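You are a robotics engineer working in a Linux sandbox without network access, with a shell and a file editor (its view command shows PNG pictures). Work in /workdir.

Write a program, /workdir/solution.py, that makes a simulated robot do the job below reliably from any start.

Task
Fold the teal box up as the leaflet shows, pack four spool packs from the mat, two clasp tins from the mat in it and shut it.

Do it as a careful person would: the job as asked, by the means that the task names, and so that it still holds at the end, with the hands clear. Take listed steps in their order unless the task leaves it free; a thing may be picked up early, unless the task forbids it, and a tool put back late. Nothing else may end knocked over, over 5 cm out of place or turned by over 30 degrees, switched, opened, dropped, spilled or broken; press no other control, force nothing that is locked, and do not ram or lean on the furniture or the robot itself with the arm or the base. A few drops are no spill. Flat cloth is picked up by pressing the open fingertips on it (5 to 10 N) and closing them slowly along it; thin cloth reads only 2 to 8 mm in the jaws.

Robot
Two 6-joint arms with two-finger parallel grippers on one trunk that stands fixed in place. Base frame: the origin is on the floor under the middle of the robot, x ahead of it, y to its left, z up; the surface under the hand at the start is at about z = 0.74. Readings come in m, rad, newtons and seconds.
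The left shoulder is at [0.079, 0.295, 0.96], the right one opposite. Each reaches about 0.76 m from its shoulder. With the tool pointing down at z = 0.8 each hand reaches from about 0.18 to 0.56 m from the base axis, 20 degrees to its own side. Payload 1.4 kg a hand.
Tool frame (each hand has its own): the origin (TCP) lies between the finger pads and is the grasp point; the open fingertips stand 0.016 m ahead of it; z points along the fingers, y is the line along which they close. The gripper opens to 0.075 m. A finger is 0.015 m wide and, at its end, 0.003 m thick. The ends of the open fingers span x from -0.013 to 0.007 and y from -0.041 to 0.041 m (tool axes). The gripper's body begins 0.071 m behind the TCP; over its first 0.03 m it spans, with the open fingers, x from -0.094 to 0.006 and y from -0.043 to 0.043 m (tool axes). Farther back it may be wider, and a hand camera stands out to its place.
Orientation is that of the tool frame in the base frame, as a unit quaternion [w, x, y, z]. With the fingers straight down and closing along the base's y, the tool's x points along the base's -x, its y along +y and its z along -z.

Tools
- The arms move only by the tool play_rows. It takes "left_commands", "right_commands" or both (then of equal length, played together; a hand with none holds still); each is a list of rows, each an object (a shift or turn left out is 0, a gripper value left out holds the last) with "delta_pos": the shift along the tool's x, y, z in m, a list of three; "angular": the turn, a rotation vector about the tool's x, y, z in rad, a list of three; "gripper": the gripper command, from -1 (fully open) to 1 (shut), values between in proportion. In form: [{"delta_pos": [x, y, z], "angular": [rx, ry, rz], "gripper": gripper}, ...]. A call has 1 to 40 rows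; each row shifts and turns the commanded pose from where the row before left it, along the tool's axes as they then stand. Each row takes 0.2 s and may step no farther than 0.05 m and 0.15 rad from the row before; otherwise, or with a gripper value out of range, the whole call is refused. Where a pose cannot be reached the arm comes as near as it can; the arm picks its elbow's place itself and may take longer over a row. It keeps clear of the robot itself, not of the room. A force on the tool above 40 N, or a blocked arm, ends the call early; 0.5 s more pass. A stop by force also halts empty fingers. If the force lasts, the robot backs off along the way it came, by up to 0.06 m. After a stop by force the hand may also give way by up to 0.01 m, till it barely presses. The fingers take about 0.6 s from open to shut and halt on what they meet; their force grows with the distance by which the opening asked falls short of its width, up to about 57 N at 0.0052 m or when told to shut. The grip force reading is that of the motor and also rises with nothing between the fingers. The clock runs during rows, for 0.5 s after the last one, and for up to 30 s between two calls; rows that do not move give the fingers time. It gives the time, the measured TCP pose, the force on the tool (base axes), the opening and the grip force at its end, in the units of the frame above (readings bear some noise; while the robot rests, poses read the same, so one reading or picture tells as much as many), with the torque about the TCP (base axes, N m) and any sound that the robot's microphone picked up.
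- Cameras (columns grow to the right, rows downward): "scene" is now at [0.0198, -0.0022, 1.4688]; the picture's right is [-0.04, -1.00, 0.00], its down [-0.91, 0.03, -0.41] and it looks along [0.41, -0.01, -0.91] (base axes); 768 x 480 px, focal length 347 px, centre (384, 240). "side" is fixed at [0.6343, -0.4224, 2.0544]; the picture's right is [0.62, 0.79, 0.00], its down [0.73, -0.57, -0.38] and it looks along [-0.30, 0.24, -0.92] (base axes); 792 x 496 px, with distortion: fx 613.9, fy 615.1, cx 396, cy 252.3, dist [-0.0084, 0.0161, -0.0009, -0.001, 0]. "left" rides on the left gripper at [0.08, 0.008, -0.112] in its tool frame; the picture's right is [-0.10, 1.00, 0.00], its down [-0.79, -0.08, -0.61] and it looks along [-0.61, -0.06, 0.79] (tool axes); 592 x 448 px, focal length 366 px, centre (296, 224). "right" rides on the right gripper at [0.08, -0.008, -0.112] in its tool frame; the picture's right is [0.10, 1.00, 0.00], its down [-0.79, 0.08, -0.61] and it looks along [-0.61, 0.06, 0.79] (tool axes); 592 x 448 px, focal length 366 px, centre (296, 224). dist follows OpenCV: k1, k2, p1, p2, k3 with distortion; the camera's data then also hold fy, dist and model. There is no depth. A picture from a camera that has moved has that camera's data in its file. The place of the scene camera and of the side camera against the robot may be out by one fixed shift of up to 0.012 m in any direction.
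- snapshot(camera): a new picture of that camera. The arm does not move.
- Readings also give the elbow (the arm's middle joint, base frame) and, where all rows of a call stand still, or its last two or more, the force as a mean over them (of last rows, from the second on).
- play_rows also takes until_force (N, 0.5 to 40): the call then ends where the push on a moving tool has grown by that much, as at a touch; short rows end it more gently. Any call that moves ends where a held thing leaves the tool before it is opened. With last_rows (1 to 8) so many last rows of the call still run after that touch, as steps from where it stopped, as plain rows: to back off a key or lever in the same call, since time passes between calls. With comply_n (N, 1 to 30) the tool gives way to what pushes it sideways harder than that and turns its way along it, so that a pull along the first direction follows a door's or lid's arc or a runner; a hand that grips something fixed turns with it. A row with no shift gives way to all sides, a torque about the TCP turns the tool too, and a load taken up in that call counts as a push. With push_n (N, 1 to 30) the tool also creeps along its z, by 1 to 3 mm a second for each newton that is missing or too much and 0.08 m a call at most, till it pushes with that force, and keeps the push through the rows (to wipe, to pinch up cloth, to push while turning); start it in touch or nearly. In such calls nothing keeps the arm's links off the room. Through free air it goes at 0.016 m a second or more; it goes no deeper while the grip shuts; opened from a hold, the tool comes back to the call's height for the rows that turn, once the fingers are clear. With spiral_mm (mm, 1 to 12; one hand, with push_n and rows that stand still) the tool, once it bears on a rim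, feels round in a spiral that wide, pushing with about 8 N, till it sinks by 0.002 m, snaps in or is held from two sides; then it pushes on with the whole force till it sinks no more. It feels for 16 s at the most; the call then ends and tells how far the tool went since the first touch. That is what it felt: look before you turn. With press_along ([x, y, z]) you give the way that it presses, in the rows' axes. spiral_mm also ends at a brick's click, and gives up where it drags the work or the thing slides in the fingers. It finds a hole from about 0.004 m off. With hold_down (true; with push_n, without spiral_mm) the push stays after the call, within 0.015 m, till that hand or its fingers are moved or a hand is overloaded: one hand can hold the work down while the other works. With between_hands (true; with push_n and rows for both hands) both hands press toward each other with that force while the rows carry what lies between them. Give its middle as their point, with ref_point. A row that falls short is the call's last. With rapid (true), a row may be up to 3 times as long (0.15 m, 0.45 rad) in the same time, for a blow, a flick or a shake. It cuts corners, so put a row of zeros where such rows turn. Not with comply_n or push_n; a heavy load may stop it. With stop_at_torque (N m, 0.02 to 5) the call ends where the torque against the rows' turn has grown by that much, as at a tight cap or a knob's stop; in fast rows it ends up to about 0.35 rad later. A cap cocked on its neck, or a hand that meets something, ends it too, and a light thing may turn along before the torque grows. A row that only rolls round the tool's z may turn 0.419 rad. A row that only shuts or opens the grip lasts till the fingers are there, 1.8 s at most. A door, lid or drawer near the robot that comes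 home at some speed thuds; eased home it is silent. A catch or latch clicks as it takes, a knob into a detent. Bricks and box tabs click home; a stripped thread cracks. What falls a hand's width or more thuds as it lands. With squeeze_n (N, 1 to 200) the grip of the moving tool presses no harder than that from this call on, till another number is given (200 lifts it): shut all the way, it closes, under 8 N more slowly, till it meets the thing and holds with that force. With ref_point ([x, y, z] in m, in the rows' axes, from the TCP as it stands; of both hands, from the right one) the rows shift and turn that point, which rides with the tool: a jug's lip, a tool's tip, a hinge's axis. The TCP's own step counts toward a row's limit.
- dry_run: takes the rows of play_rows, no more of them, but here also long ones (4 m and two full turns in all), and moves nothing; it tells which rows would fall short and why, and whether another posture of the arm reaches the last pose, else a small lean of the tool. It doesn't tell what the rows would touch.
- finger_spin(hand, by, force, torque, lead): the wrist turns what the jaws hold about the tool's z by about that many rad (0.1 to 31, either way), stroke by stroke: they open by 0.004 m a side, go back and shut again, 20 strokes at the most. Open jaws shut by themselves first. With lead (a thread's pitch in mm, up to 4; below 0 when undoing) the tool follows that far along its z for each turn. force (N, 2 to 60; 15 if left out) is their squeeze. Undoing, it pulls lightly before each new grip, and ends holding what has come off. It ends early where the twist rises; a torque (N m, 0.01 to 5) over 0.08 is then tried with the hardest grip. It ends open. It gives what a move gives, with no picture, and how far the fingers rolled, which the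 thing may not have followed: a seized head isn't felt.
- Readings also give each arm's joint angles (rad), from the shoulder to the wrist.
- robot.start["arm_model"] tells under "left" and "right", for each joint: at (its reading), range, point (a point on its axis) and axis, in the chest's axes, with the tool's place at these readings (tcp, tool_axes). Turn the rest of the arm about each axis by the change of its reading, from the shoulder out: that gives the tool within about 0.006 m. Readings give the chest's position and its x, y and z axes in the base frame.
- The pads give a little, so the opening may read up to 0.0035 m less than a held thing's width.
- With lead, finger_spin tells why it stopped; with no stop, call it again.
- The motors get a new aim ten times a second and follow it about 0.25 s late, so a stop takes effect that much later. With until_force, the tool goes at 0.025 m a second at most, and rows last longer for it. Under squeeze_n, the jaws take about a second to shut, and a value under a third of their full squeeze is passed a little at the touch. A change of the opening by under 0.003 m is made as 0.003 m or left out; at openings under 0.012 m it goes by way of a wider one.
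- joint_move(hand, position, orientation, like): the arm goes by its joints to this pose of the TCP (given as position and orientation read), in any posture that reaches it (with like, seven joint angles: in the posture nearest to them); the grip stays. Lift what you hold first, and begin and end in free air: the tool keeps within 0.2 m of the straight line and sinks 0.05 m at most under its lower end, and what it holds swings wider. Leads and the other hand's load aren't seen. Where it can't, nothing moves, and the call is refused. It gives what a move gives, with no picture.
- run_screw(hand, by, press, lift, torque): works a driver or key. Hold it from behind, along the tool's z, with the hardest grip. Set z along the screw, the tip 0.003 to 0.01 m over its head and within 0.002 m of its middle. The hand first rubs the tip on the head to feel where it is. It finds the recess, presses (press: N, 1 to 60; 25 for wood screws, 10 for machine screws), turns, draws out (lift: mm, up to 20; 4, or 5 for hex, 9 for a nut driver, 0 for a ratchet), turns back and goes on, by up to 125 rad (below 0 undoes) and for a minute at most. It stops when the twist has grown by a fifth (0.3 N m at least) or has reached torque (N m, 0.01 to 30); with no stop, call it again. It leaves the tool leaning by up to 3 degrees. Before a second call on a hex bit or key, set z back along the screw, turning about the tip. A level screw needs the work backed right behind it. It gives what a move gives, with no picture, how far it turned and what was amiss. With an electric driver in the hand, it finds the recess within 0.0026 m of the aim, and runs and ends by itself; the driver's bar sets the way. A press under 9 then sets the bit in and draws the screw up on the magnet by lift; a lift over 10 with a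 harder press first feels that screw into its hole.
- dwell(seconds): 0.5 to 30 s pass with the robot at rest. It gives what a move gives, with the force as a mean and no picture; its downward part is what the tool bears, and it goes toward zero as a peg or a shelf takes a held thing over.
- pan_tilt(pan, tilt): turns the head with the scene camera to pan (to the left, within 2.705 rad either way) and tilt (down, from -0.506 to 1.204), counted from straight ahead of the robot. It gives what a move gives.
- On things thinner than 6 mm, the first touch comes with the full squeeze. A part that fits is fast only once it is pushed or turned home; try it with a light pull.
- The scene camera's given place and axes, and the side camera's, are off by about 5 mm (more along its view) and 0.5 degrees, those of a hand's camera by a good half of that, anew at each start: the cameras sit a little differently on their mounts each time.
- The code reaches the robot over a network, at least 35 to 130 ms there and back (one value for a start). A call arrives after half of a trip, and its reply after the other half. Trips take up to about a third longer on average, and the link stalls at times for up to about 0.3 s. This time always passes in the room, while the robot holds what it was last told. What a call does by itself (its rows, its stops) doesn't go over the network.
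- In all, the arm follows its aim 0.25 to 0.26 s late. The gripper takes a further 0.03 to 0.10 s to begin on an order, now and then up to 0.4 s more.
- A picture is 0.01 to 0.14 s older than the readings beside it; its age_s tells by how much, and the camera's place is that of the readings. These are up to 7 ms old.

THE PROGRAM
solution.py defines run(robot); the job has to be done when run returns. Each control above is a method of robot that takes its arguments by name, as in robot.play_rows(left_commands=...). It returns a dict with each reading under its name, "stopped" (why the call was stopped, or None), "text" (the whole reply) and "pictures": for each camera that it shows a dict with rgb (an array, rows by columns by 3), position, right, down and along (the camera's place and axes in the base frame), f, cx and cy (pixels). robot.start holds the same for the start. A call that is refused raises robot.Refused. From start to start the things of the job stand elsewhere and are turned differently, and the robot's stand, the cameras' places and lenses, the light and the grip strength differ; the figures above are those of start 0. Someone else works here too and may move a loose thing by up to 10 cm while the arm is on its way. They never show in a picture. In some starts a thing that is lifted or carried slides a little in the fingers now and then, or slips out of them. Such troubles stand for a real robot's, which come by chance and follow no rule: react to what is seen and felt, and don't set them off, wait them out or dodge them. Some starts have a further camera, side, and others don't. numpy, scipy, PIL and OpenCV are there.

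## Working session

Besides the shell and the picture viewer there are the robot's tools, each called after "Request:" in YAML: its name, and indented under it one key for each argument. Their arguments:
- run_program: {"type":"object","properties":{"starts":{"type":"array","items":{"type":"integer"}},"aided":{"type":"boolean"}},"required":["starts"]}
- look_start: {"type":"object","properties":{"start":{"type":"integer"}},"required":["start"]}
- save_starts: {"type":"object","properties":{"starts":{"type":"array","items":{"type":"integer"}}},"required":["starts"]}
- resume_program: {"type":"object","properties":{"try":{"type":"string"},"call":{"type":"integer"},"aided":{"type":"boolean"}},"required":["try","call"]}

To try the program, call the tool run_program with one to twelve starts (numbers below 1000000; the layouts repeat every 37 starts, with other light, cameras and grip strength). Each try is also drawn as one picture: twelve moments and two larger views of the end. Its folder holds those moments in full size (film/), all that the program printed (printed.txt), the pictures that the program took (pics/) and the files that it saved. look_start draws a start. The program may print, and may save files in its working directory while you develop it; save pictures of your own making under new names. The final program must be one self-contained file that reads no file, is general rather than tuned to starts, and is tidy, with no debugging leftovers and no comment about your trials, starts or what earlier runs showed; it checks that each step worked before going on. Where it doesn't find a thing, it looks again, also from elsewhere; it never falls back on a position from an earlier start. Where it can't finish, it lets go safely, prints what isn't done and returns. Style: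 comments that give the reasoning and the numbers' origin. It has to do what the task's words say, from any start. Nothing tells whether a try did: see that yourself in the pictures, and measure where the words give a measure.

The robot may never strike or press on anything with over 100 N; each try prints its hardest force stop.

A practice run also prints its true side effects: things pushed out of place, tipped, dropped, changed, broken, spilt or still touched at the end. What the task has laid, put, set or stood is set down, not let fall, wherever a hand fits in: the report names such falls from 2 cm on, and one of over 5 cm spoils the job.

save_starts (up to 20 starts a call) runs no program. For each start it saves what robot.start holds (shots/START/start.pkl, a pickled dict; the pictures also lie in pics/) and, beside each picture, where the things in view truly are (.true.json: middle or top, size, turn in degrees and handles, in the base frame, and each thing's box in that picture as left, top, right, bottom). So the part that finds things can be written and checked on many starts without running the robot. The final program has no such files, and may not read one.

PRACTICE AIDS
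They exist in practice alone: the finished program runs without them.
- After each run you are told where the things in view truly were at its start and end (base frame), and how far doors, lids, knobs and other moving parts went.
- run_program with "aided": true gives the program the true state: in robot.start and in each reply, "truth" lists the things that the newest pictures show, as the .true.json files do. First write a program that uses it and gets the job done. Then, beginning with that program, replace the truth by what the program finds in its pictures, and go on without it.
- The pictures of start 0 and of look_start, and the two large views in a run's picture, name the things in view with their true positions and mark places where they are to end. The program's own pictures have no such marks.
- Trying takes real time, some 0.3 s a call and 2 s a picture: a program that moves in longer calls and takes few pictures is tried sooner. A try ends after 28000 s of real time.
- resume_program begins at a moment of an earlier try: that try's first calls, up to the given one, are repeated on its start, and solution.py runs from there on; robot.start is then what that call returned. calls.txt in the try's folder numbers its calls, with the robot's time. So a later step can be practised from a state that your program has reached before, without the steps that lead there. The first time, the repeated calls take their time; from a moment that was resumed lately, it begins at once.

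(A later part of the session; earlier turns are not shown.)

Request:
resume_program:
  try: "083_start9"
  call: 285
  aided: true

```text
start 9: the program ran to its end; ended at 848 s after 22 calls; force stops 0; side effects: none; picture: runs/086_start9/film.png
truly, at the start (base frame, m): teal box middle [0.397, -0.143, 0.741], turned -173.0 degrees; spool pack middle [0.456, 0.171, 0.759], turned -85.0 degrees; teal box inside top [0.397, -0.145, 0.743], turned -173.0 degrees; spool pack middle [0.368, 0.173, 0.759], turned -96.0 degrees; spool pack middle [0.371, 0.267, 0.759], turned -87.0 degrees; spool pack middle [0.459, 0.265, 0.759], turned -93.0 degrees; clasp tin middle [0.544, 0.169, 0.756], turned -91.0 degrees; clasp tin middle [0.547, 0.263, 0.756], turned -91.0 degrees; teal box right front ear middle [0.262, -0.046, 0.741], turned to -0.0 degrees (shut 90.0, open 0.0); teal box wall top middle [0.38, -0.001, 0.741], turned to -0.0 degrees (shut 90.0, open 0.0); teal box front wall middle [0.384, -0.03, 0.741], turned to -0.0 degrees (shut 90.0, open 0.0); teal box inner wall middle [0.377, 0.028, 0.741], turned to -0.0 degrees (shut 90.0, open 0.0); teal box right side middle [0.275, -0.157, 0.741], turned to 0.0 degrees (shut 90.0, open 0.0); mat middle [0.457, 0.218, 0.742], turned -91.0 degrees; teal box right back ear middle [0.288, -0.269, 0.741], turned to 0.0 degrees (shut 90.0, open 0.0); teal box left front ear middle [0.506, -0.017, 0.741], turned to -0.0 degrees (shut 90.0, open 0.0)
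truly, at the end (base frame, m): teal box middle [0.394, -0.155, 0.742], turned -176.0 degrees; spool pack middle [0.456, 0.171, 0.759], turned -85.0 degrees; teal box inside top [0.394, -0.156, 0.743], turned -176.0 degrees; spool pack middle [0.368, 0.173, 0.759], turned -96.0 degrees; spool pack middle [0.371, 0.267, 0.759], turned -87.0 degrees; spool pack middle [0.459, 0.265, 0.759], turned -93.0 degrees; clasp tin middle [0.544, 0.169, 0.756], turned -91.0 degrees; clasp tin middle [0.547, 0.263, 0.756], turned -91.0 degrees; teal box wall top middle [0.388, -0.071, 0.795], turned to 81.8 degrees (shut 90.0, open 0.0); teal box right back ear middle [0.332, -0.243, 0.769], turned to 88.5 degrees (shut 90.0, open 0.0); teal box inner wall middle [0.388, -0.075, 0.769], turned to 97.4 degrees (shut 90.0, open 0.0); teal box front wall middle [0.388, -0.068, 0.768], turned to 89.5 degrees (shut 90.0, open 0.0); teal box right front ear middle [0.321, -0.076, 0.769], turned to 89.6 degrees (shut 90.0, open 0.0); teal box left front ear middle [0.455, -0.067, 0.768], turned to 89.6 degrees (shut 90.0, open 0.0); teal box right lid wing middle [0.319, -0.385, 0.762], turned to 92.0 degrees (shut 90.0, open 0.0); teal box back wall middle [0.402, -0.268, 0.742], turned to -0.0 degrees (shut 90.0, open 0.0)
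truly, parts that move: teal box right front ear turns from 90 (shut) to 0 (open) degrees: -0 at the start, -0 to 90 on the way, 89.6 at the end; teal box wall top turns from 90 (shut) to 0 (open) degrees: -0 at the start, -0 to 97.9 on the way, 81.8 at the end; teal box front wall turns from 90 (shut) to 0 (open) degrees: -0 at the start, -0 to 90.4 on the way, 89.5 at the end; teal box inner wall turns from 90 (shut) to 0 (open) degrees: -0 at the start, -0 to 106.8 on the way, 97.4 at the end; teal box right side turns from 90 (shut) to 0 (open) degrees: 0 at the start, 0 to 90 on the way, 88.9 at the end; teal box right back ear turns from 90 (shut) to 0 (open) degrees: 0 at the start, 0 to 89.3 on the way, 88.5 at the end; teal box left front ear turns from 90 (shut) to 0 (open) degrees: -0 at the start, -0 to 90 on the way, 89.6 at the end; teal box back wall turns from 90 (shut) to 0 (open) degrees: 0.2 at the start, -0 to 0.2 on the way, -0 at the end
an, tilt: [-0.202, 1.152]
295 squeeze9 8.8 I-15,6 O-3,6 /26 H-7 N0 gap116 [394 -154 4] fw=89.7 iw=100.5 lfe=89.6 rbe=88.6 rfe=89.6 rlw=92.0 rs=88.7 wt=79.9
296 squeeze3 8.6 I-15,6 O-3,6 /53 H-4 N0 gap116 [394 -154 4] fw=89.7 iw=100.3 lfe=89.6 rbe=88.6 rfe=89.6 rlw=92.0 rs=88.7 wt=80.1
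297 squeeze3 8.6 I-14,6 O-3,6 /53 H-4 N-1 gap116 [394 -154 4] fw=89.7 iw=100.3 lfe=89.6 rbe=88.6 rfe=89.6 rlw=92.0 rs=88.7 wt=80.2
298 squeeze9 8.8 I-14,6 O-3,6 /24 H-7 N-0 gap116 [394 -153 4] fw=89.6 iw=100.3 lfe=89.6 rbe=88.6 rfe=89.6 rlw=92.0 rs=88.7 wt=80.2
   ! 299  [('heard', 'click, click')]
299 squeeze12 8.8 I-10,6 O2,6 /24 H7 N1 gap111 [394 -150 4] fw=89.6 iw=99.1 lfe=89.6 rbe=88.5 rfe=89.6 rlw=92.0 rs=88.7 wt=81.4
clock: 776.4
left_position: [0.3835, -0.0691, 0.7632]
left_orientation: [0.189, 0.018, 0.982, 0.025]
left_wrist_force: [-5.3, 6.7, 0.6]
left_mean force: [-5.06, 5.81, 0.66]
left_wrist_torque: [-0.13, -0.07, 0.03]
left_finger_gap: 0.0088
left_gripper_force: 23.5
left_joint angles: [0.895, 0.972, 0.0, 1.257, 0.7, 1.892, 0.826]
left_elbow: [0.2091, 0.1141, 1.1089]
right_position: [0.3067, -0.2819, 0.8412]
right_orientation: [0.141, -0.67, 0.684, 0.252]
right_wrist_force: [-5.5, 2.5, -0.5]
right_mean force: [-5.34, 2.92, -0.03]
right_wrist_torque: [0.08, -0.06, -0.11]
right_finger_gap: 0.075
right_gripper_force: 0.1
right_joint angles: [-0.122, 0.248, 0.0, 2.157, 0.983, 1.033, -1.738]
right_elbow: [0.144, -0.3101, 1.2159]
left joints allow a turn about the tool's z of: [2.967, -1.222]
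chest position: [-0.0, 0.0, 0.96]
chest axes: [[1.0, 0.0, 0.0], [0.0, 1.0, 0.0], [0.0, 0.0, 1.0]]
head pan, tilt: [-0.202, 1.152]
heard: click, click
300 squeeze15 11.9 I-10,5 O5,6 /0 H9 N2 gap108 [393 -149 4] fw=89.6 iw=97.9 lfe=89.6 rbe=88.5 rfe=89.6 rlw=92.0 rs=88.7 wt=81.2
301 squeeze9 8.8 I-9,6 O3,6 /26 H-11 N1 gap116 [393 -149 4] fw=89.9 iw=98.4 lfe=89.6 rbe=88.5 rfe=89.6 rlw=92.0 rs=88.9 wt=82.1
302 squeeze3 8.6 I-9,6 O3,6 /53 H-8 N2 gap116 [393 -149 4] fw=89.9 iw=98.5 lfe=89.6 rbe=88.5 rfe=89.6 rlw=92.0 rs=88.9 wt=82.1
303 squeeze18 14.5 I-12,5 O5,5 /0 H11 N2 gap103 [393 -149 4] fw=89.5 iw=97.4 lfe=89.6 rbe=88.5 rfe=89.6 rlw=92.0 rs=88.9 wt=81.8
304 off I-30,91 O23,93 /0 H0 N-4 gap120 [394 -155 4] fw=89.5 iw=97.4 lfe=89.6 rbe=88.5 rfe=89.6 rlw=92.0 wt=81.8
[394 -155 4] fw=89.5 iw=97.4 lfe=89.6 rbe=88.5 rfe=89.6 rlw=92.0 wt=81.8
[394 -155 4] fw=89.5 iw=97.4 lfe=89.6 rbe=88.5 rfe=89.6 rlw=92.0 wt=81.8
[394 -155 4] fw=89.5 iw=97.4 lfe=89.6 rbe=88.5 rfe=89.6 rlw=92.0 wt=81.8
```

```bash
cd /workdir; cat runs/086_start9/printed.txt | cut -c1-400
```

```text
286 unbraced e [-4 -1  1] g75.0/0 F [-7  3  0] [390 -150 4] fw=90 iw=50 lfe=90 rbe=89 rfe=90 rlw=92 rs=90 wt=98
287 down I-28,19 O2,15 /1 H6 N4 gap129 [391 -149 4] fw=90 iw=57 lfe=90 ls=90 rbe=89 rfe=90 rs=90 wt=98
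288 down I-31,14 O-0,12 /2 H10 N4 gap108 [393 -151 3] fw=90 iw=58 lfe=90 ls=90 rbe=89 rfe=90 rs=90 wt=97
289 squeeze24 22.9 I-37,15 O-11,14 /17 H11 N3 gap98 [396 -161 4] fw=88.9 iw=69.1 lfe=89.6 ls=90.0 rbe=89.1 rfe=89.6 rs=89.8 wt=92.5
290 squeeze19 17.2 I-32,16 O-12,15 /15 H-9 N4 gap105 [397 -163 4] fw=88.9 iw=90.7 lfe=89.6 ls=89.9 rbe=88.9 rfe=89.5 rs=88.6 wt=78.1
   ! 291 stopped in row 4 (left hand): the held thing left the tool; the commanded pose i [('stopped in row 4', 'the held thing left the tool; the commanded pose is now the measured one')]
292 squeeze15 12.3 I-21,6 O-5,6 /2 H-11 N1 gap112 [395 -157 5] fw=89.7 iw=106.8 lfe=89.6 ls=89.8 rbe=88.7 rfe=89.6 rs=88.3 wt=69.9
   ! 293 stopped in row 4 (left hand): the held thing left the tool; the commanded pose i [('stopped in row 4', 'the held thing left the tool; the commanded pose is now the measured one')]
294 squeeze12 8.8 I-17,6 O-5,6 /25 H-6 N0 gap115 [395 -156 4] fw=89.7 iw=102.0 lfe=89.6 rbe=88.6 rfe=89.6 rlw=92.0 rs=88.6 wt=78.4
clock: 769.1
left_position: [0.3856, -0.0736, 0.7632]
left_orientation: [0.195, 0.016, 0.981, 0.015]
left_wrist_force: [2.6, -5.7, 0.4]
left_mean force: [2.93, -5.81, 0.73]
left_wrist_torque: [-0.04, -0.02, 0.07]
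left_finger_gap: 0.0088
left_gripper_force: 25.3
left_joint angles: [0.897, 0.972, 0.0, 1.26, 0.675, 1.888, 0.827]
left_elbow: [0.2091, 0.1141, 1.1089]
right_position: [0.3061, -0.2816, 0.8407]
right_orientation: [0.14, -0.67, 0.684, 0.252]
right_wrist_force: [-6.4, 2.8, 1.0]
right_mean force: [-5.87, 3.34, -0.01]
right_wrist_torque: [0.04, -0.05, -0.05]
right_finger_gap: 0.075
right_gripper_force: 0.0
right_joint angles: [-0.12, 0.248, 0.0, 2.161, 0.981, 1.033, -1.738]
right_elbow: [0.144, -0.3101, 1.2159]
left joints allow a turn about the tool's z of: [2.967, -1.222]
right joints allow a turn about the tool's z of: [4.014, -0.175]
chest position: [-0.0, 0.0, 0.96]
chest axes: [[1.0, 0.0, 0.0], [0.0, 1.0, 0.0], [0.0, 0.0, 1.0]]
head pan, tilt: [-0.202, 1.152]
295 squeeze9 8.8 I-15,6 O-3,6 /26 H-7 N0 gap116 [394 -154 4] fw=89.7 iw=100.5 lfe=89.6 rbe=88.6 rfe=89.6 rlw=92.0 rs=88.7 wt=79.9
296 squeeze3 8.6 I-15,6 O-3,6 /53 H-4 N0 gap116 [394 -154 4] fw=89.7 iw=100.3 lfe=89.6 rbe=88.6 rfe=89.6 rlw=92.0 rs=88.7 wt=80.1
297 squeeze3 8.6 I-14,6 O-3,6 /53 H-4 N-1 gap116 [394 -154 4] fw=89.7 iw=100.3 lfe=89.6 rbe=88.6 rfe=89.6 rlw=92.0 rs=88.7 wt=80.2
298 squeeze9 8.8 I-14,6 O-3,6 /24 H-7 N-0 gap116 [394 -153 4] fw=89.6 iw=100.3 lfe=89.6 rbe=88.6 rfe=89.6 rlw=92.0 rs=88.7 wt=80.2
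   ! 299  [('heard', 'click, click')]
299 squeeze12 8.8 I-10,6 O2,6 /24 H7 N1 gap111 [394 -150 4] fw=89.6 iw=99.1 lfe=89.6 rbe=88.5 rfe=89.6 rlw=92.0 rs=88.7 wt=81.4
clock: 776.4
left_position: [0.3835, -0.0691, 0.7632]
left_orientation: [0.189, 0.018, 0.982, 0.025]
left_wrist_force: [-5.3, 6.7, 0.6]
left_mean force: [-5.06, 5.81, 0.66]
left_wrist_torque: [-0.13, -0.07, 0.03]
left_finger_gap: 0.0088
left_gripper_force: 23.5
left_joint angles: [0.895, 0.972, 0.0, 1.257, 0.7, 1.892, 0.826]
left_elbow: [0.2091, 0.1141, 1.1089]
right_position: [0.3067, -0.2819, 0.8412]
right_orientation: [0.141, -0.67, 0.684, 0.252]
right_wrist_force: [-5.5, 2.5, -0.5]
right_mean force: [-5.34, 2.92, -0.03]
right_wrist_torque: [0.08, -0.06, -0.11]
right_finger_gap: 0.075
right_gripper_force: 0.1
right_joint angles: [-0.122, 0.248, 0.0, 2.157, 0.983, 1.033, -1.738]
right_elbow: [0.144, -0.3101, 1.2159]
left joints allow a turn about the tool's z of: [2.967, -1.222]
chest position: [-0.0, 0.0, 0.96]
chest axes: [[1.0, 0.0, 0.0], [0.0, 1.0, 0.0], [0.0, 0.0, 1.0]]
head pan, tilt: [-0.202, 1.152]
heard: click, click
300 squeeze15 11.9 I-10,5 O5,6 /0 H9 N2 gap108 [393 -149 4] fw=89.6 iw=97.9 lfe=89.6 rbe=88.5 rfe=89.6 rlw=92.0 rs=88.7 wt=81.2
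301 squeeze9 8.8 I-9,6 O3,6 /26 H-11 N1 gap116 [393 -149 4] fw=89.9 iw=98.4 lfe=89.6 rbe=88.5 rfe=89.6 rlw=92.0 rs=88.9 wt=82.1
302 squeeze3 8.6 I-9,6 O3,6 /53 H-8 N2 gap116 [393 -149 4] fw=89.9 iw=98.5 lfe=89.6 rbe=88.5 rfe=89.6 rlw=92.0 rs=88.9 wt=82.1
303 squeeze18 14.5 I-12,5 O5,5 /0 H11 N2 gap103 [393 -149 4] fw=89.5 iw=97.4 lfe=89.6 rbe=88.5 rfe=89.6 rlw=92.0 rs=88.9 wt=81.8
304 off I-30,91 O23,93 /0 H0 N-4 gap120 [394 -155 4] fw=89.5 iw=97.4 lfe=89.6 rbe=88.5 rfe=89.6 rlw=92.0 wt=81.8
[394 -155 4] fw=89.5 iw=97.4 lfe=89.6 rbe=88.5 rfe=89.6 rlw=92.0 wt=81.8
[394 -155 4] fw=89.5 iw=97.4 lfe=89.6 rbe=88.5 rfe=89.6 rlw=92.0 wt=81.8
[394 -155 4] fw=89.5 iw=97.4 lfe=89.6 rbe=88.5 rfe=89.6 rlw=92.0 wt=81.8
```

```bash
cd /workdir; cat mk.sh; wc -l dev/*.py; cat dev/k0.py dev/l2.py
```

```text
#!/bin/bash
# mk.sh start files...
s=$1; shift; cd /workdir; cat $(for f in "$@"; do echo dev/$f.py; done) > solution.py && python3 dev/mock.py $s | tail -${T:-2}
    35 dev/base0.py
    20 dev/e1.py
    29 dev/e10.py
    31 dev/e11.py
    32 dev/e12.py
    33 dev/e13.py
    10 dev/e14.py
    19 dev/e15.py
    22 dev/e16.py
    13 dev/e17.py
    21 dev/e18.py
    19 dev/e19.py
    29 dev/e2.py
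    10 dev/e20.py
    20 dev/e21.py
    10 dev/e22.py
    19 dev/e23.py
    15 dev/e24.py
    25 dev/e25.py
     8 dev/e26.py
    19 dev/e27.py
     9 dev/e28.py
     9 dev/e29.py
    34 dev/e3.py
    12 dev/e30.py
     7 dev/e31.py
     7 dev/e32.py
    12 dev/e33.py
     8 dev/e34.py
    16 dev/e35.py
    16 dev/e36.py
    12 dev/e37.py
    11 dev/e38.py
     7 dev/e39.py
    16 dev/e4.py
    14 dev/e40.py
    18 dev/e41.py
    11 dev/e42.py
    28 dev/e5.py
    21 dev/e6.py
    25 dev/e7.py
    19 dev/e8.py
    23 dev/e9.py
    26 dev/f1.py
    52 dev/f2.py
    68 dev/f3.py
    89 dev/f4.py
   138 dev/f5.py
   107 dev/f6.py
    52 dev/f7.py
    88 dev/f8.py
    55 dev/f9.py
    20 dev/geo.py
    36 dev/k0.py
    26 dev/kin.py
   119 dev/l1.py
   144 dev/l2.py
    44 dev/m0.py
    29 dev/mock.py
    13 dev/mon.py
    18 dev/rect.py
    17 dev/summ.py
     6 dev/t0.py
    17 dev/t1.py
    15 dev/t10.py
    18 dev/t11.py
    24 dev/t12.py
    19 dev/t13.py
    24 dev/t14.py
    14 dev/t2.py
    33 dev/t3.py
    15 dev/t4.py
    42 dev/t5.py
    14 dev/t6.py
     7 dev/t7.py
    11 dev/t8.py
    15 dev/t9.py
  2189 total
import numpy as np, cv2, pickle, time
from scipy.spatial.transform import Rotation as Rot
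D=np.radians
def quat_R(q): return Rot.from_quat([q[1], q[2], q[3], q[0]]).as_matrix()
def Rx(a): c,s=np.cos(a),np.sin(a); return np.array([[1,0,0],[0,c,-s],[0,s,c]])
def Ry(a): c,s=np.cos(a),np.sin(a); return np.array([[c,0,s],[0,1,0],[-s,0,c]])
def Rz(a): c,s=np.cos(a),np.sin(a); return np.array([[c,-s,0],[s,c,0],[0,0,1]])
def rotvec(R): return Rot.from_matrix(R).as_rotvec()
def expm(v): return Rot.from_rotvec(v).as_matrix()
DOWN = np.array([[-1.,0,0],[0,1,0],[0,0,-1]])
BASE={'left':np.array([0.06,0.3,0.96]),'right':np.array([0.06,-0.3,0.96])}
TOOL0=np.array([[0,0,1.],[0,1,0],[-1,0,0]])
QLO=np.array([-2.58,-1.535,0.035-np.pi/2,-1.535,-1.535,-2.059]); QHI=np.array([2.58,2.059,3.054-np.pi/2,1.535,1.535,2.059])
def fk(h,q,full=False):
    R1=Rz(q[0]); p2=BASE[h]+R1@[0.02,0,0]; R2=R1@Ry(q[1]); p3=p2+R2@[0,0,0.264]
    R3=R2@Ry(q[2]); p4=p3+R3@[0.245,0,0.06]; R4=R3@Ry(q[3]); p5=p4+R4@[0.074,0,0]
    R5=R4@Rz(q[4]); R6=R5@Rx(q[5]); p=p5+R6@[0.1663,0,-0.044]
    if full: return p,R6@TOOL0,np.array([BASE[h],p2,p3,p4,p5,p5]),np.array([R1[:,2],R1[:,1],R1[:,1],R1[:,1],R4[:,2],R5[:,0]])
    return p,R6@TOOL0
def jac(h,q):
    p,R,P,A=fk(h,q,True); return np.vstack([np.cross(A,p-P).T,A.T])
L2=np.hypot(0.245,0.06); A2=np.arctan2(0.06,0.245)
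def ik(h,p,R):
    w=p-R@[0.044,0,0.1663]-BASE[h]; q1=np.arctan2(w[1],w[0]); M=Rz(-q1)@R@TOOL0.T
    z=M[:,0]; q5=np.arcsin(np.clip(z[1],-1,1)); pitch=np.arctan2(-z[2],z[0])
    if pitch<-np.pi/2: pitch+=2*np.pi
    N=Rz(-q5)@Ry(-pitch)@M; q6=np.arctan2(N[2,1],N[1,1])
    r=np.hypot(w[0],w[1])-0.02-0.074*np.cos(pitch); zz=w[2]+0.074*np.sin(pitch); d=np.hypot(r,zz)
    c=(0.264**2+d*d-L2*L2)/(2*0.264*d)
    if abs(c)>1: return None
    q2=np.arctan2(r,zz)-np.arccos(c)
    er,ez=r-0.264*np.sin(q2),zz-0.264*np.cos(q2); f=np.arctan2(-ez,er)+A2
    return np.array([q1,q2,f-q2,pitch-f,q5,q6])
def qread(h,r):
    a=r[h+'_joint angles']; s=1 if h=='right' else -1
    return np.array([s*a[0],a[1],a[3]-np.pi/2,a[4],-s*(a[5]-np.pi/2),s*a[6]])

FRIC=np.array([0.0085,0.022,0.020,0.021,0.020,0.014])
MR={'left':expm([-0.4966,-0.5472,1.6017]),'right':expm([-0.5334,-0.4836,1.4156])}
MT={'left':np.array([0.08,0.0078,-0.1115]),'right':np.array([0.08,-0.0078,-0.1115])}
SAG=np.array([0,0.0015,0.0005,0.009,0.009,0]); LASH=np.array([0.003,0.0005,0,0.001,0.001,0]); FLEX=np.array([0,0,0.001,0.008,0.010,0.010]); UP=np.array([0,0,1.])
KP=np.array([80,80,80,10,10,10.]); TIP=0.016; ZT=0.74
def gtorque(h,q):
    p,R,P,A=fk(h,q,True)
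    com=np.array([(P[1]+P[2])/2,(P[2]+P[3])/2,(P[3]+P[4])/2,P[4],P[4]+R[:,2]*0.07]); m=np.array([1.2,0.9,0.45,0.4,0.7])*9.8
    out=np.zeros(6)
    for j in range(6):
        k=max(0,j-1); d=(m[k:,None]*(com[k:]-P[j])).sum(0); out[j]=A[j,1]*d[0]-A[j,0]*d[1]
    return out
class Arm:
    cap=0.085
    def __init__(s,h,r):
        s.h=h; s.dq=np.zeros(6); s.shift=np.zeros(3); s.mr=np.zeros(3); s.mt=np.zeros(3); s.dir=np.zeros(6); s.bias=np.zeros(6); s.wr=np.zeros(6)
        s.read(r); s.cmd=(np.array(r[h+'_position']),quat_R(r[h+'_orientation'])); s.qdes=s.q.copy(); s.qcmd=s.q.copy(); s.gap=s.gap_now
        s.goal=s.pose()
    def read(s,r):
        h=s.h; s.q=qread(h,r); s.gap_now=r[h+'_finger_gap']; s.F=np.array(r[h+'_wrist_force']); s.gf=r[h+'_gripper_force']
        for _ in range(1):
            p,R=fk(h,s.q); J=jac(h,s.q); e=np.r_[np.array(r[h+'_position'])-p,rotvec(quat_R(r[h+'_orientation'])@R.T)]
            W=1/np.array([1e-4]*3+[1e-3]*3)**2; s.q=s.q+np.linalg.solve(J.T@(J*W[:,None])+np.eye(6)/5e-4**2,J.T@(W*e))
    def actual(s,q):
        q=q+s.dq+SAG*gtorque(s.h,q); J=jac(s.h,q)
        return q+J.T@np.linalg.solve(J@J.T+np.eye(6)*1e-4,np.r_[s.shift,0,0,0])
    def true_of(s,q,d=0):
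        p,R=fk(s.h,s.actual(q)); return p+R[:,2]*TIP,R
    def pose(s):
        e=s.qcmd-s.q; return s.true_of(s.q-LASH*np.tanh(e/0.005)-FLEX*KP*e)
    def solve(s,p,R):
        q=ik(s.h,p-s.shift-R[:,2]*TIP,R)
        if q is None: return None
        q=q-s.dq; q=q-SAG*gtorque(s.h,q)
        for _ in range(2):
            p1,R1=s.true_of(q); w=rotvec(R@R1.T); q=q+np.linalg.solve(jac(s.h,q+s.dq),np.r_[p-p1-np.cross(w,R[:,2]*TIP),w])
        cam=p+R@[0.08,0,-0.128]-s.shift
        if cam[2]<0.865 and cam[0]<0.195: return None
        return q if q[2]>-0.92 and (q>QLO).all() and (q<QHI).all() else None
    def row(s,q,gap,wr=None):
        if wr is not None: s.wr=wr
        push=0
        if s.wr.any():
            qa=s.actual(q); R=fk(s.h,qa)[1]; push=jac(s.h,qa).T@np.r_[s.wr[:3],s.wr[3:]+np.cross(R[:,2]*TIP,s.wr[:3])]*(1/KP+FLEX)
            tw=jac(s.h,q)@push; push=push*min(1,s.cap/np.linalg.norm(tw[:3]),0.28/np.linalg.norm(tw[3:]))
        s.dir=np.clip(s.dir+(q-s.qdes)/0.003,-1,1); s.qdes=q
        s.qcmd=np.clip(q+(FRIC*(1+FLEX*KP)+LASH)*s.dir+s.bias+push,QLO,QHI); p,R=fk(s.h,s.qcmd); p0,R0=s.cmd
        d=R0.T@(p-p0); a=rotvec(R0.T@R); k=min(1,0.0495/(np.linalg.norm(d)+1e-9),0.148/(np.linalg.norm(a)+1e-9))
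        d,a=d*k,a*k; s.cmd=(p0+R0@d,R0@expm(a)); s.gap=gap
        return {'delta_pos':d.tolist(),'angular':a.tolist(),'gripper':float(np.clip(1-2*gap/0.075,-1,1))}
LOG=[]
class Count:
    def __init__(s,r): s.__dict__.update(r=r,n=0)
    def __getattr__(s,k):
        def f(**kw): s.n+=1; return getattr(s.r,k)(**kw)
        return f
class Bot:
    dp=0
    def __init__(s,robot):
        s.r=Count(robot); s.last=robot.start; s.arm={h:Arm(h,robot.start) for h in('left','right')}; s.L=s.arm['left']; s.R=s.arm['right']
    @property
    def n(s): return s.r.n
    def save(s): pickle.dump({h:A.__dict__ for h,A in s.arm.items()},open(f'state{s.n}.pkl','wb'))
    def load(s,run,n):
        import glob
        for h,d in pickle.load(open(glob.glob(f'/workdir/runs/{run}*/state{n}.pkl')[0],'rb')).items(): s.arm[h].__dict__.update(d)
        s.r.n=n
    def play(s,Q,**kw):
        n=max(len(v) for v in Q.values()); i0=0
        while i0<n:
            a={h+'_commands':[s.arm[h].row(*v[min(i,len(v)-1)]) for i in range(i0,min(n,i0+40))] for h,v in Q.items()}
            s.last=r=s.r.play_rows(**a,**kw)
            for A in s.arm.values(): A.read(r)
            odd=[(k,v) for k,v in r.items() if k not in KNOWN and 'allow a turn' not in k and not k.startswith(('left_','right_'))]
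            if r['stopped'] or odd: print('   !',s.n,str(r['stopped'] or '')[:80],str([(k[:16],v) for k,v in odd] or '')[:170])
            if r['stopped'] or any('reach' in k for k,v in odd):
                for h,A in s.arm.items():
                    if h in Q or r['stopped']: A.cmd=fk(h,A.q); Q.setdefault(h,[(A.qdes,A.gap)])
                if 'held thing' in str(r['stopped']): i0=min(n-1,i0+int(r["stopped"].split()[3])); n=max(n,i0+3); continue
                for h in Q:
                    A=s.arm[h]; A.qdes=A.q.copy(); A.goal=A.pose(); A.dir[:]=0; A.wr=np.zeros(6)
                raise RuntimeError('stopped')
            i0+=40
        s.save(); return True
    def line(s,h,pts,v=0.015,w=0.09,gv=0.006):
        A=s.arm[h]; p0,R0=A.goal; g0=A.gap; w0=A.wr; out=[]
        for t in pts:
            p,R=np.array(t[0],float),t[1]; g=t[2] if len(t)>2 else g0; a=rotvec(R0.T@R); w1=np.r_[t[3],0,0,0][:6] if len(t)>3 else np.zeros(6)
            n=max(1,int(np.ceil(max(np.linalg.norm(w1[:3]-w0[:3])/3,np.linalg.norm(p-p0)/v,np.linalg.norm(a)/w,abs(g-g0)/gv)-1e-6)))
            for i in range(1,n+1):
                q=A.solve(p0+(p-p0)*i/n,R0@expm(a*i/n))
                if q is None or (q<QLO).any() or (q>QHI).any(): raise RuntimeError(f'unreachable {h} {p} {q}')
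                out.append((q,g0+(g-g0)*i/n,w0+(w1-w0)*i/n))
            p0,R0,g0,w0=p,R,g,w1
        A.goal=(p0,R0); return out
    def go(s,left=None,right=None,v=0.015,w=0.09,gv=0.006,**kw):
        Q={h:s.line(h,t if isinstance(t,list) else [t],v,w,gv) for h,t in(('left',left),('right',right)) if t is not None}
        return s.play({h:x+[x[-1]] for h,x in Q.items()},**kw)
    def jgo(s,left=None,right=None):
        Q={}
        for h,t in(('left',left),('right',right)):
            if t is None: continue
            A=s.arm[h]; q=t if isinstance(t,np.ndarray) else A.solve(np.array(t[0],float),t[1]); g=t[2] if not isinstance(t,np.ndarray) and len(t)>2 else A.gap
            if q is None or (q<QLO).any() or (q>QHI).any(): raise RuntimeError(f'unreachable {h} {t} {q}')
            tw=jac(h,(q+A.qdes)/2)@(q-A.qdes); n=int(max(np.linalg.norm(tw[:3])/0.025,np.linalg.norm(tw[3:])/0.09))+3
            Q[h]=[(A.qdes+(q-A.qdes)*min(1,i/(n-1)),g,np.zeros(6)) for i in range(1,n+1)]; A.goal=A.true_of(q,0*q); A.bias[:]=0
        return s.play(Q)
    def trim(s,*hs,n=2):
        for _ in range(n):
            Q={}
            for h in hs:
                A=s.arm[h]; e=A.qdes+LASH*A.dir-A.q; use=np.abs(e)>np.array([.001,.0012,.0012,.003,.003,.005])
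                if not use.any(): continue
                A.bias+=np.where(use,e,0); A.dir=np.where(use,np.sign(e),A.dir); Q[h]=[(A.qdes,A.gap)]*2
            if Q: s.play(Q)
    def snap(s,c): return s.r.snapshot(camera=c)['pictures'][c]
    def truth(s):
        T={t['name'][9:]:t for t in s.last.get('truth',[]) if t['name'].startswith('teal box')}
        b=T.get('',{}); B=true_frame(s) if b else None
        return (f"[{B.o[0]*1000:.0f} {B.o[1]*1000:.0f} {np.degrees(B.a):.0f}] "+(f"tilt{b.get('tilt')} " if b.get('tilt') else '') if b else '')+' '.join(f"{''.join(w[0] for w in k.split())}={t['now']:.{s.dp}f}" for k,t in sorted(T.items()) if 'now' in t and abs(t['now'])>1.5)
    def say(s,tag,h):
        A=s.arm[h]; p,R=A.pose(); print(s.n,tag,'e',((p-A.goal[0])*1000).round().astype(int),'g%.1f/%.0f'%(A.gap_now*1000,A.gf),'F',A.F.round().astype(int),s.truth())
KNOWN={'arm_model','stops so far','stopped','text','clock','chest position','chest axes','head pan, tilt','truth','pictures'}
PARK={'left':np.array([0.6,0.1,0,1.4,0,0]),'right':np.array([-0.7,0.1,0,1.4,0,0])}
def cal9(b):
    b.R.dq=D([0.28,-1.52,0.1,-5.94,0.32,-2.74]); b.R.shift=np.array([-24.05,0,-0.4])/1000; b.R.mr=D([-0.43,0.13,0.16]); b.R.mt=np.array([-0.2,-2.8,-0.3])/1000
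    b.L.dq=D([0.61,-0.95,-0.19,0.18,-1.88,-5.81]); b.L.shift=np.array([-1.3,5.2,-1.7])/1000; b.L.mr=D([-0.05,0.01,-0.08]); b.L.mt=np.array([-2.85,1,1.1])/1000
    for A in b.arm.values(): A.goal=A.pose()
def tool(z,x):
    z=np.array(z,float); z/=np.linalg.norm(z); x=np.array(x,float); x-=z*(x@z); x/=np.linalg.norm(x); return np.array([x,np.cross(z,x),z]).T
class Frame:
    def __init__(s,x,y,a): s.o=np.array([x,y,ZT]); s.a=a; s.R=Rz(a); s.u,s.v,s.z=s.R.T
    def p(s,u,v,z): return s.o+s.R@[u,v,z]
def true_frame(b):
    t=[t for t in b.last['truth'] if t['name']=='teal box'][0]; return Frame(t['centre'][0],t['centre'][1],D(t['yaw']%360-180))
def hull(h,q):
    """balls round the arm, as the robot's own check on the other arm sees it"""
    p,R,J,A=fk(h,q,True); T=lambda *v:p+R@v
    S=[(p,T(-0.03,0,-0.07),0.008),(T(-0.044,-0.04,-0.136),T(-0.044,0.04,-0.136),0.015),(T(-0.072,0,-0.09),T(-0.016,0,-0.09),0.018),(T(-0.044,0,-0.11),J[4],0.025),(J[3],J[4],0.041),(J[2],J[3],0.047),(T(0.08,0,-0.115),T(0,0,-0.13),0.012),(J[3],J[3],0.053),(J[4]-A[4]*0.009,J[4]+A[4]*0.065,0.034)]
    t=np.linspace(0,1,7)[:,None]; return np.vstack([a+(b-a)*t for a,b,r in S]),np.repeat([r for a,b,r in S],7)
def apart(a,b):
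    from scipy.spatial.distance import cdist
    return (cdist(a[0],b[0])-a[1][:,None]-b[1]).min()
```

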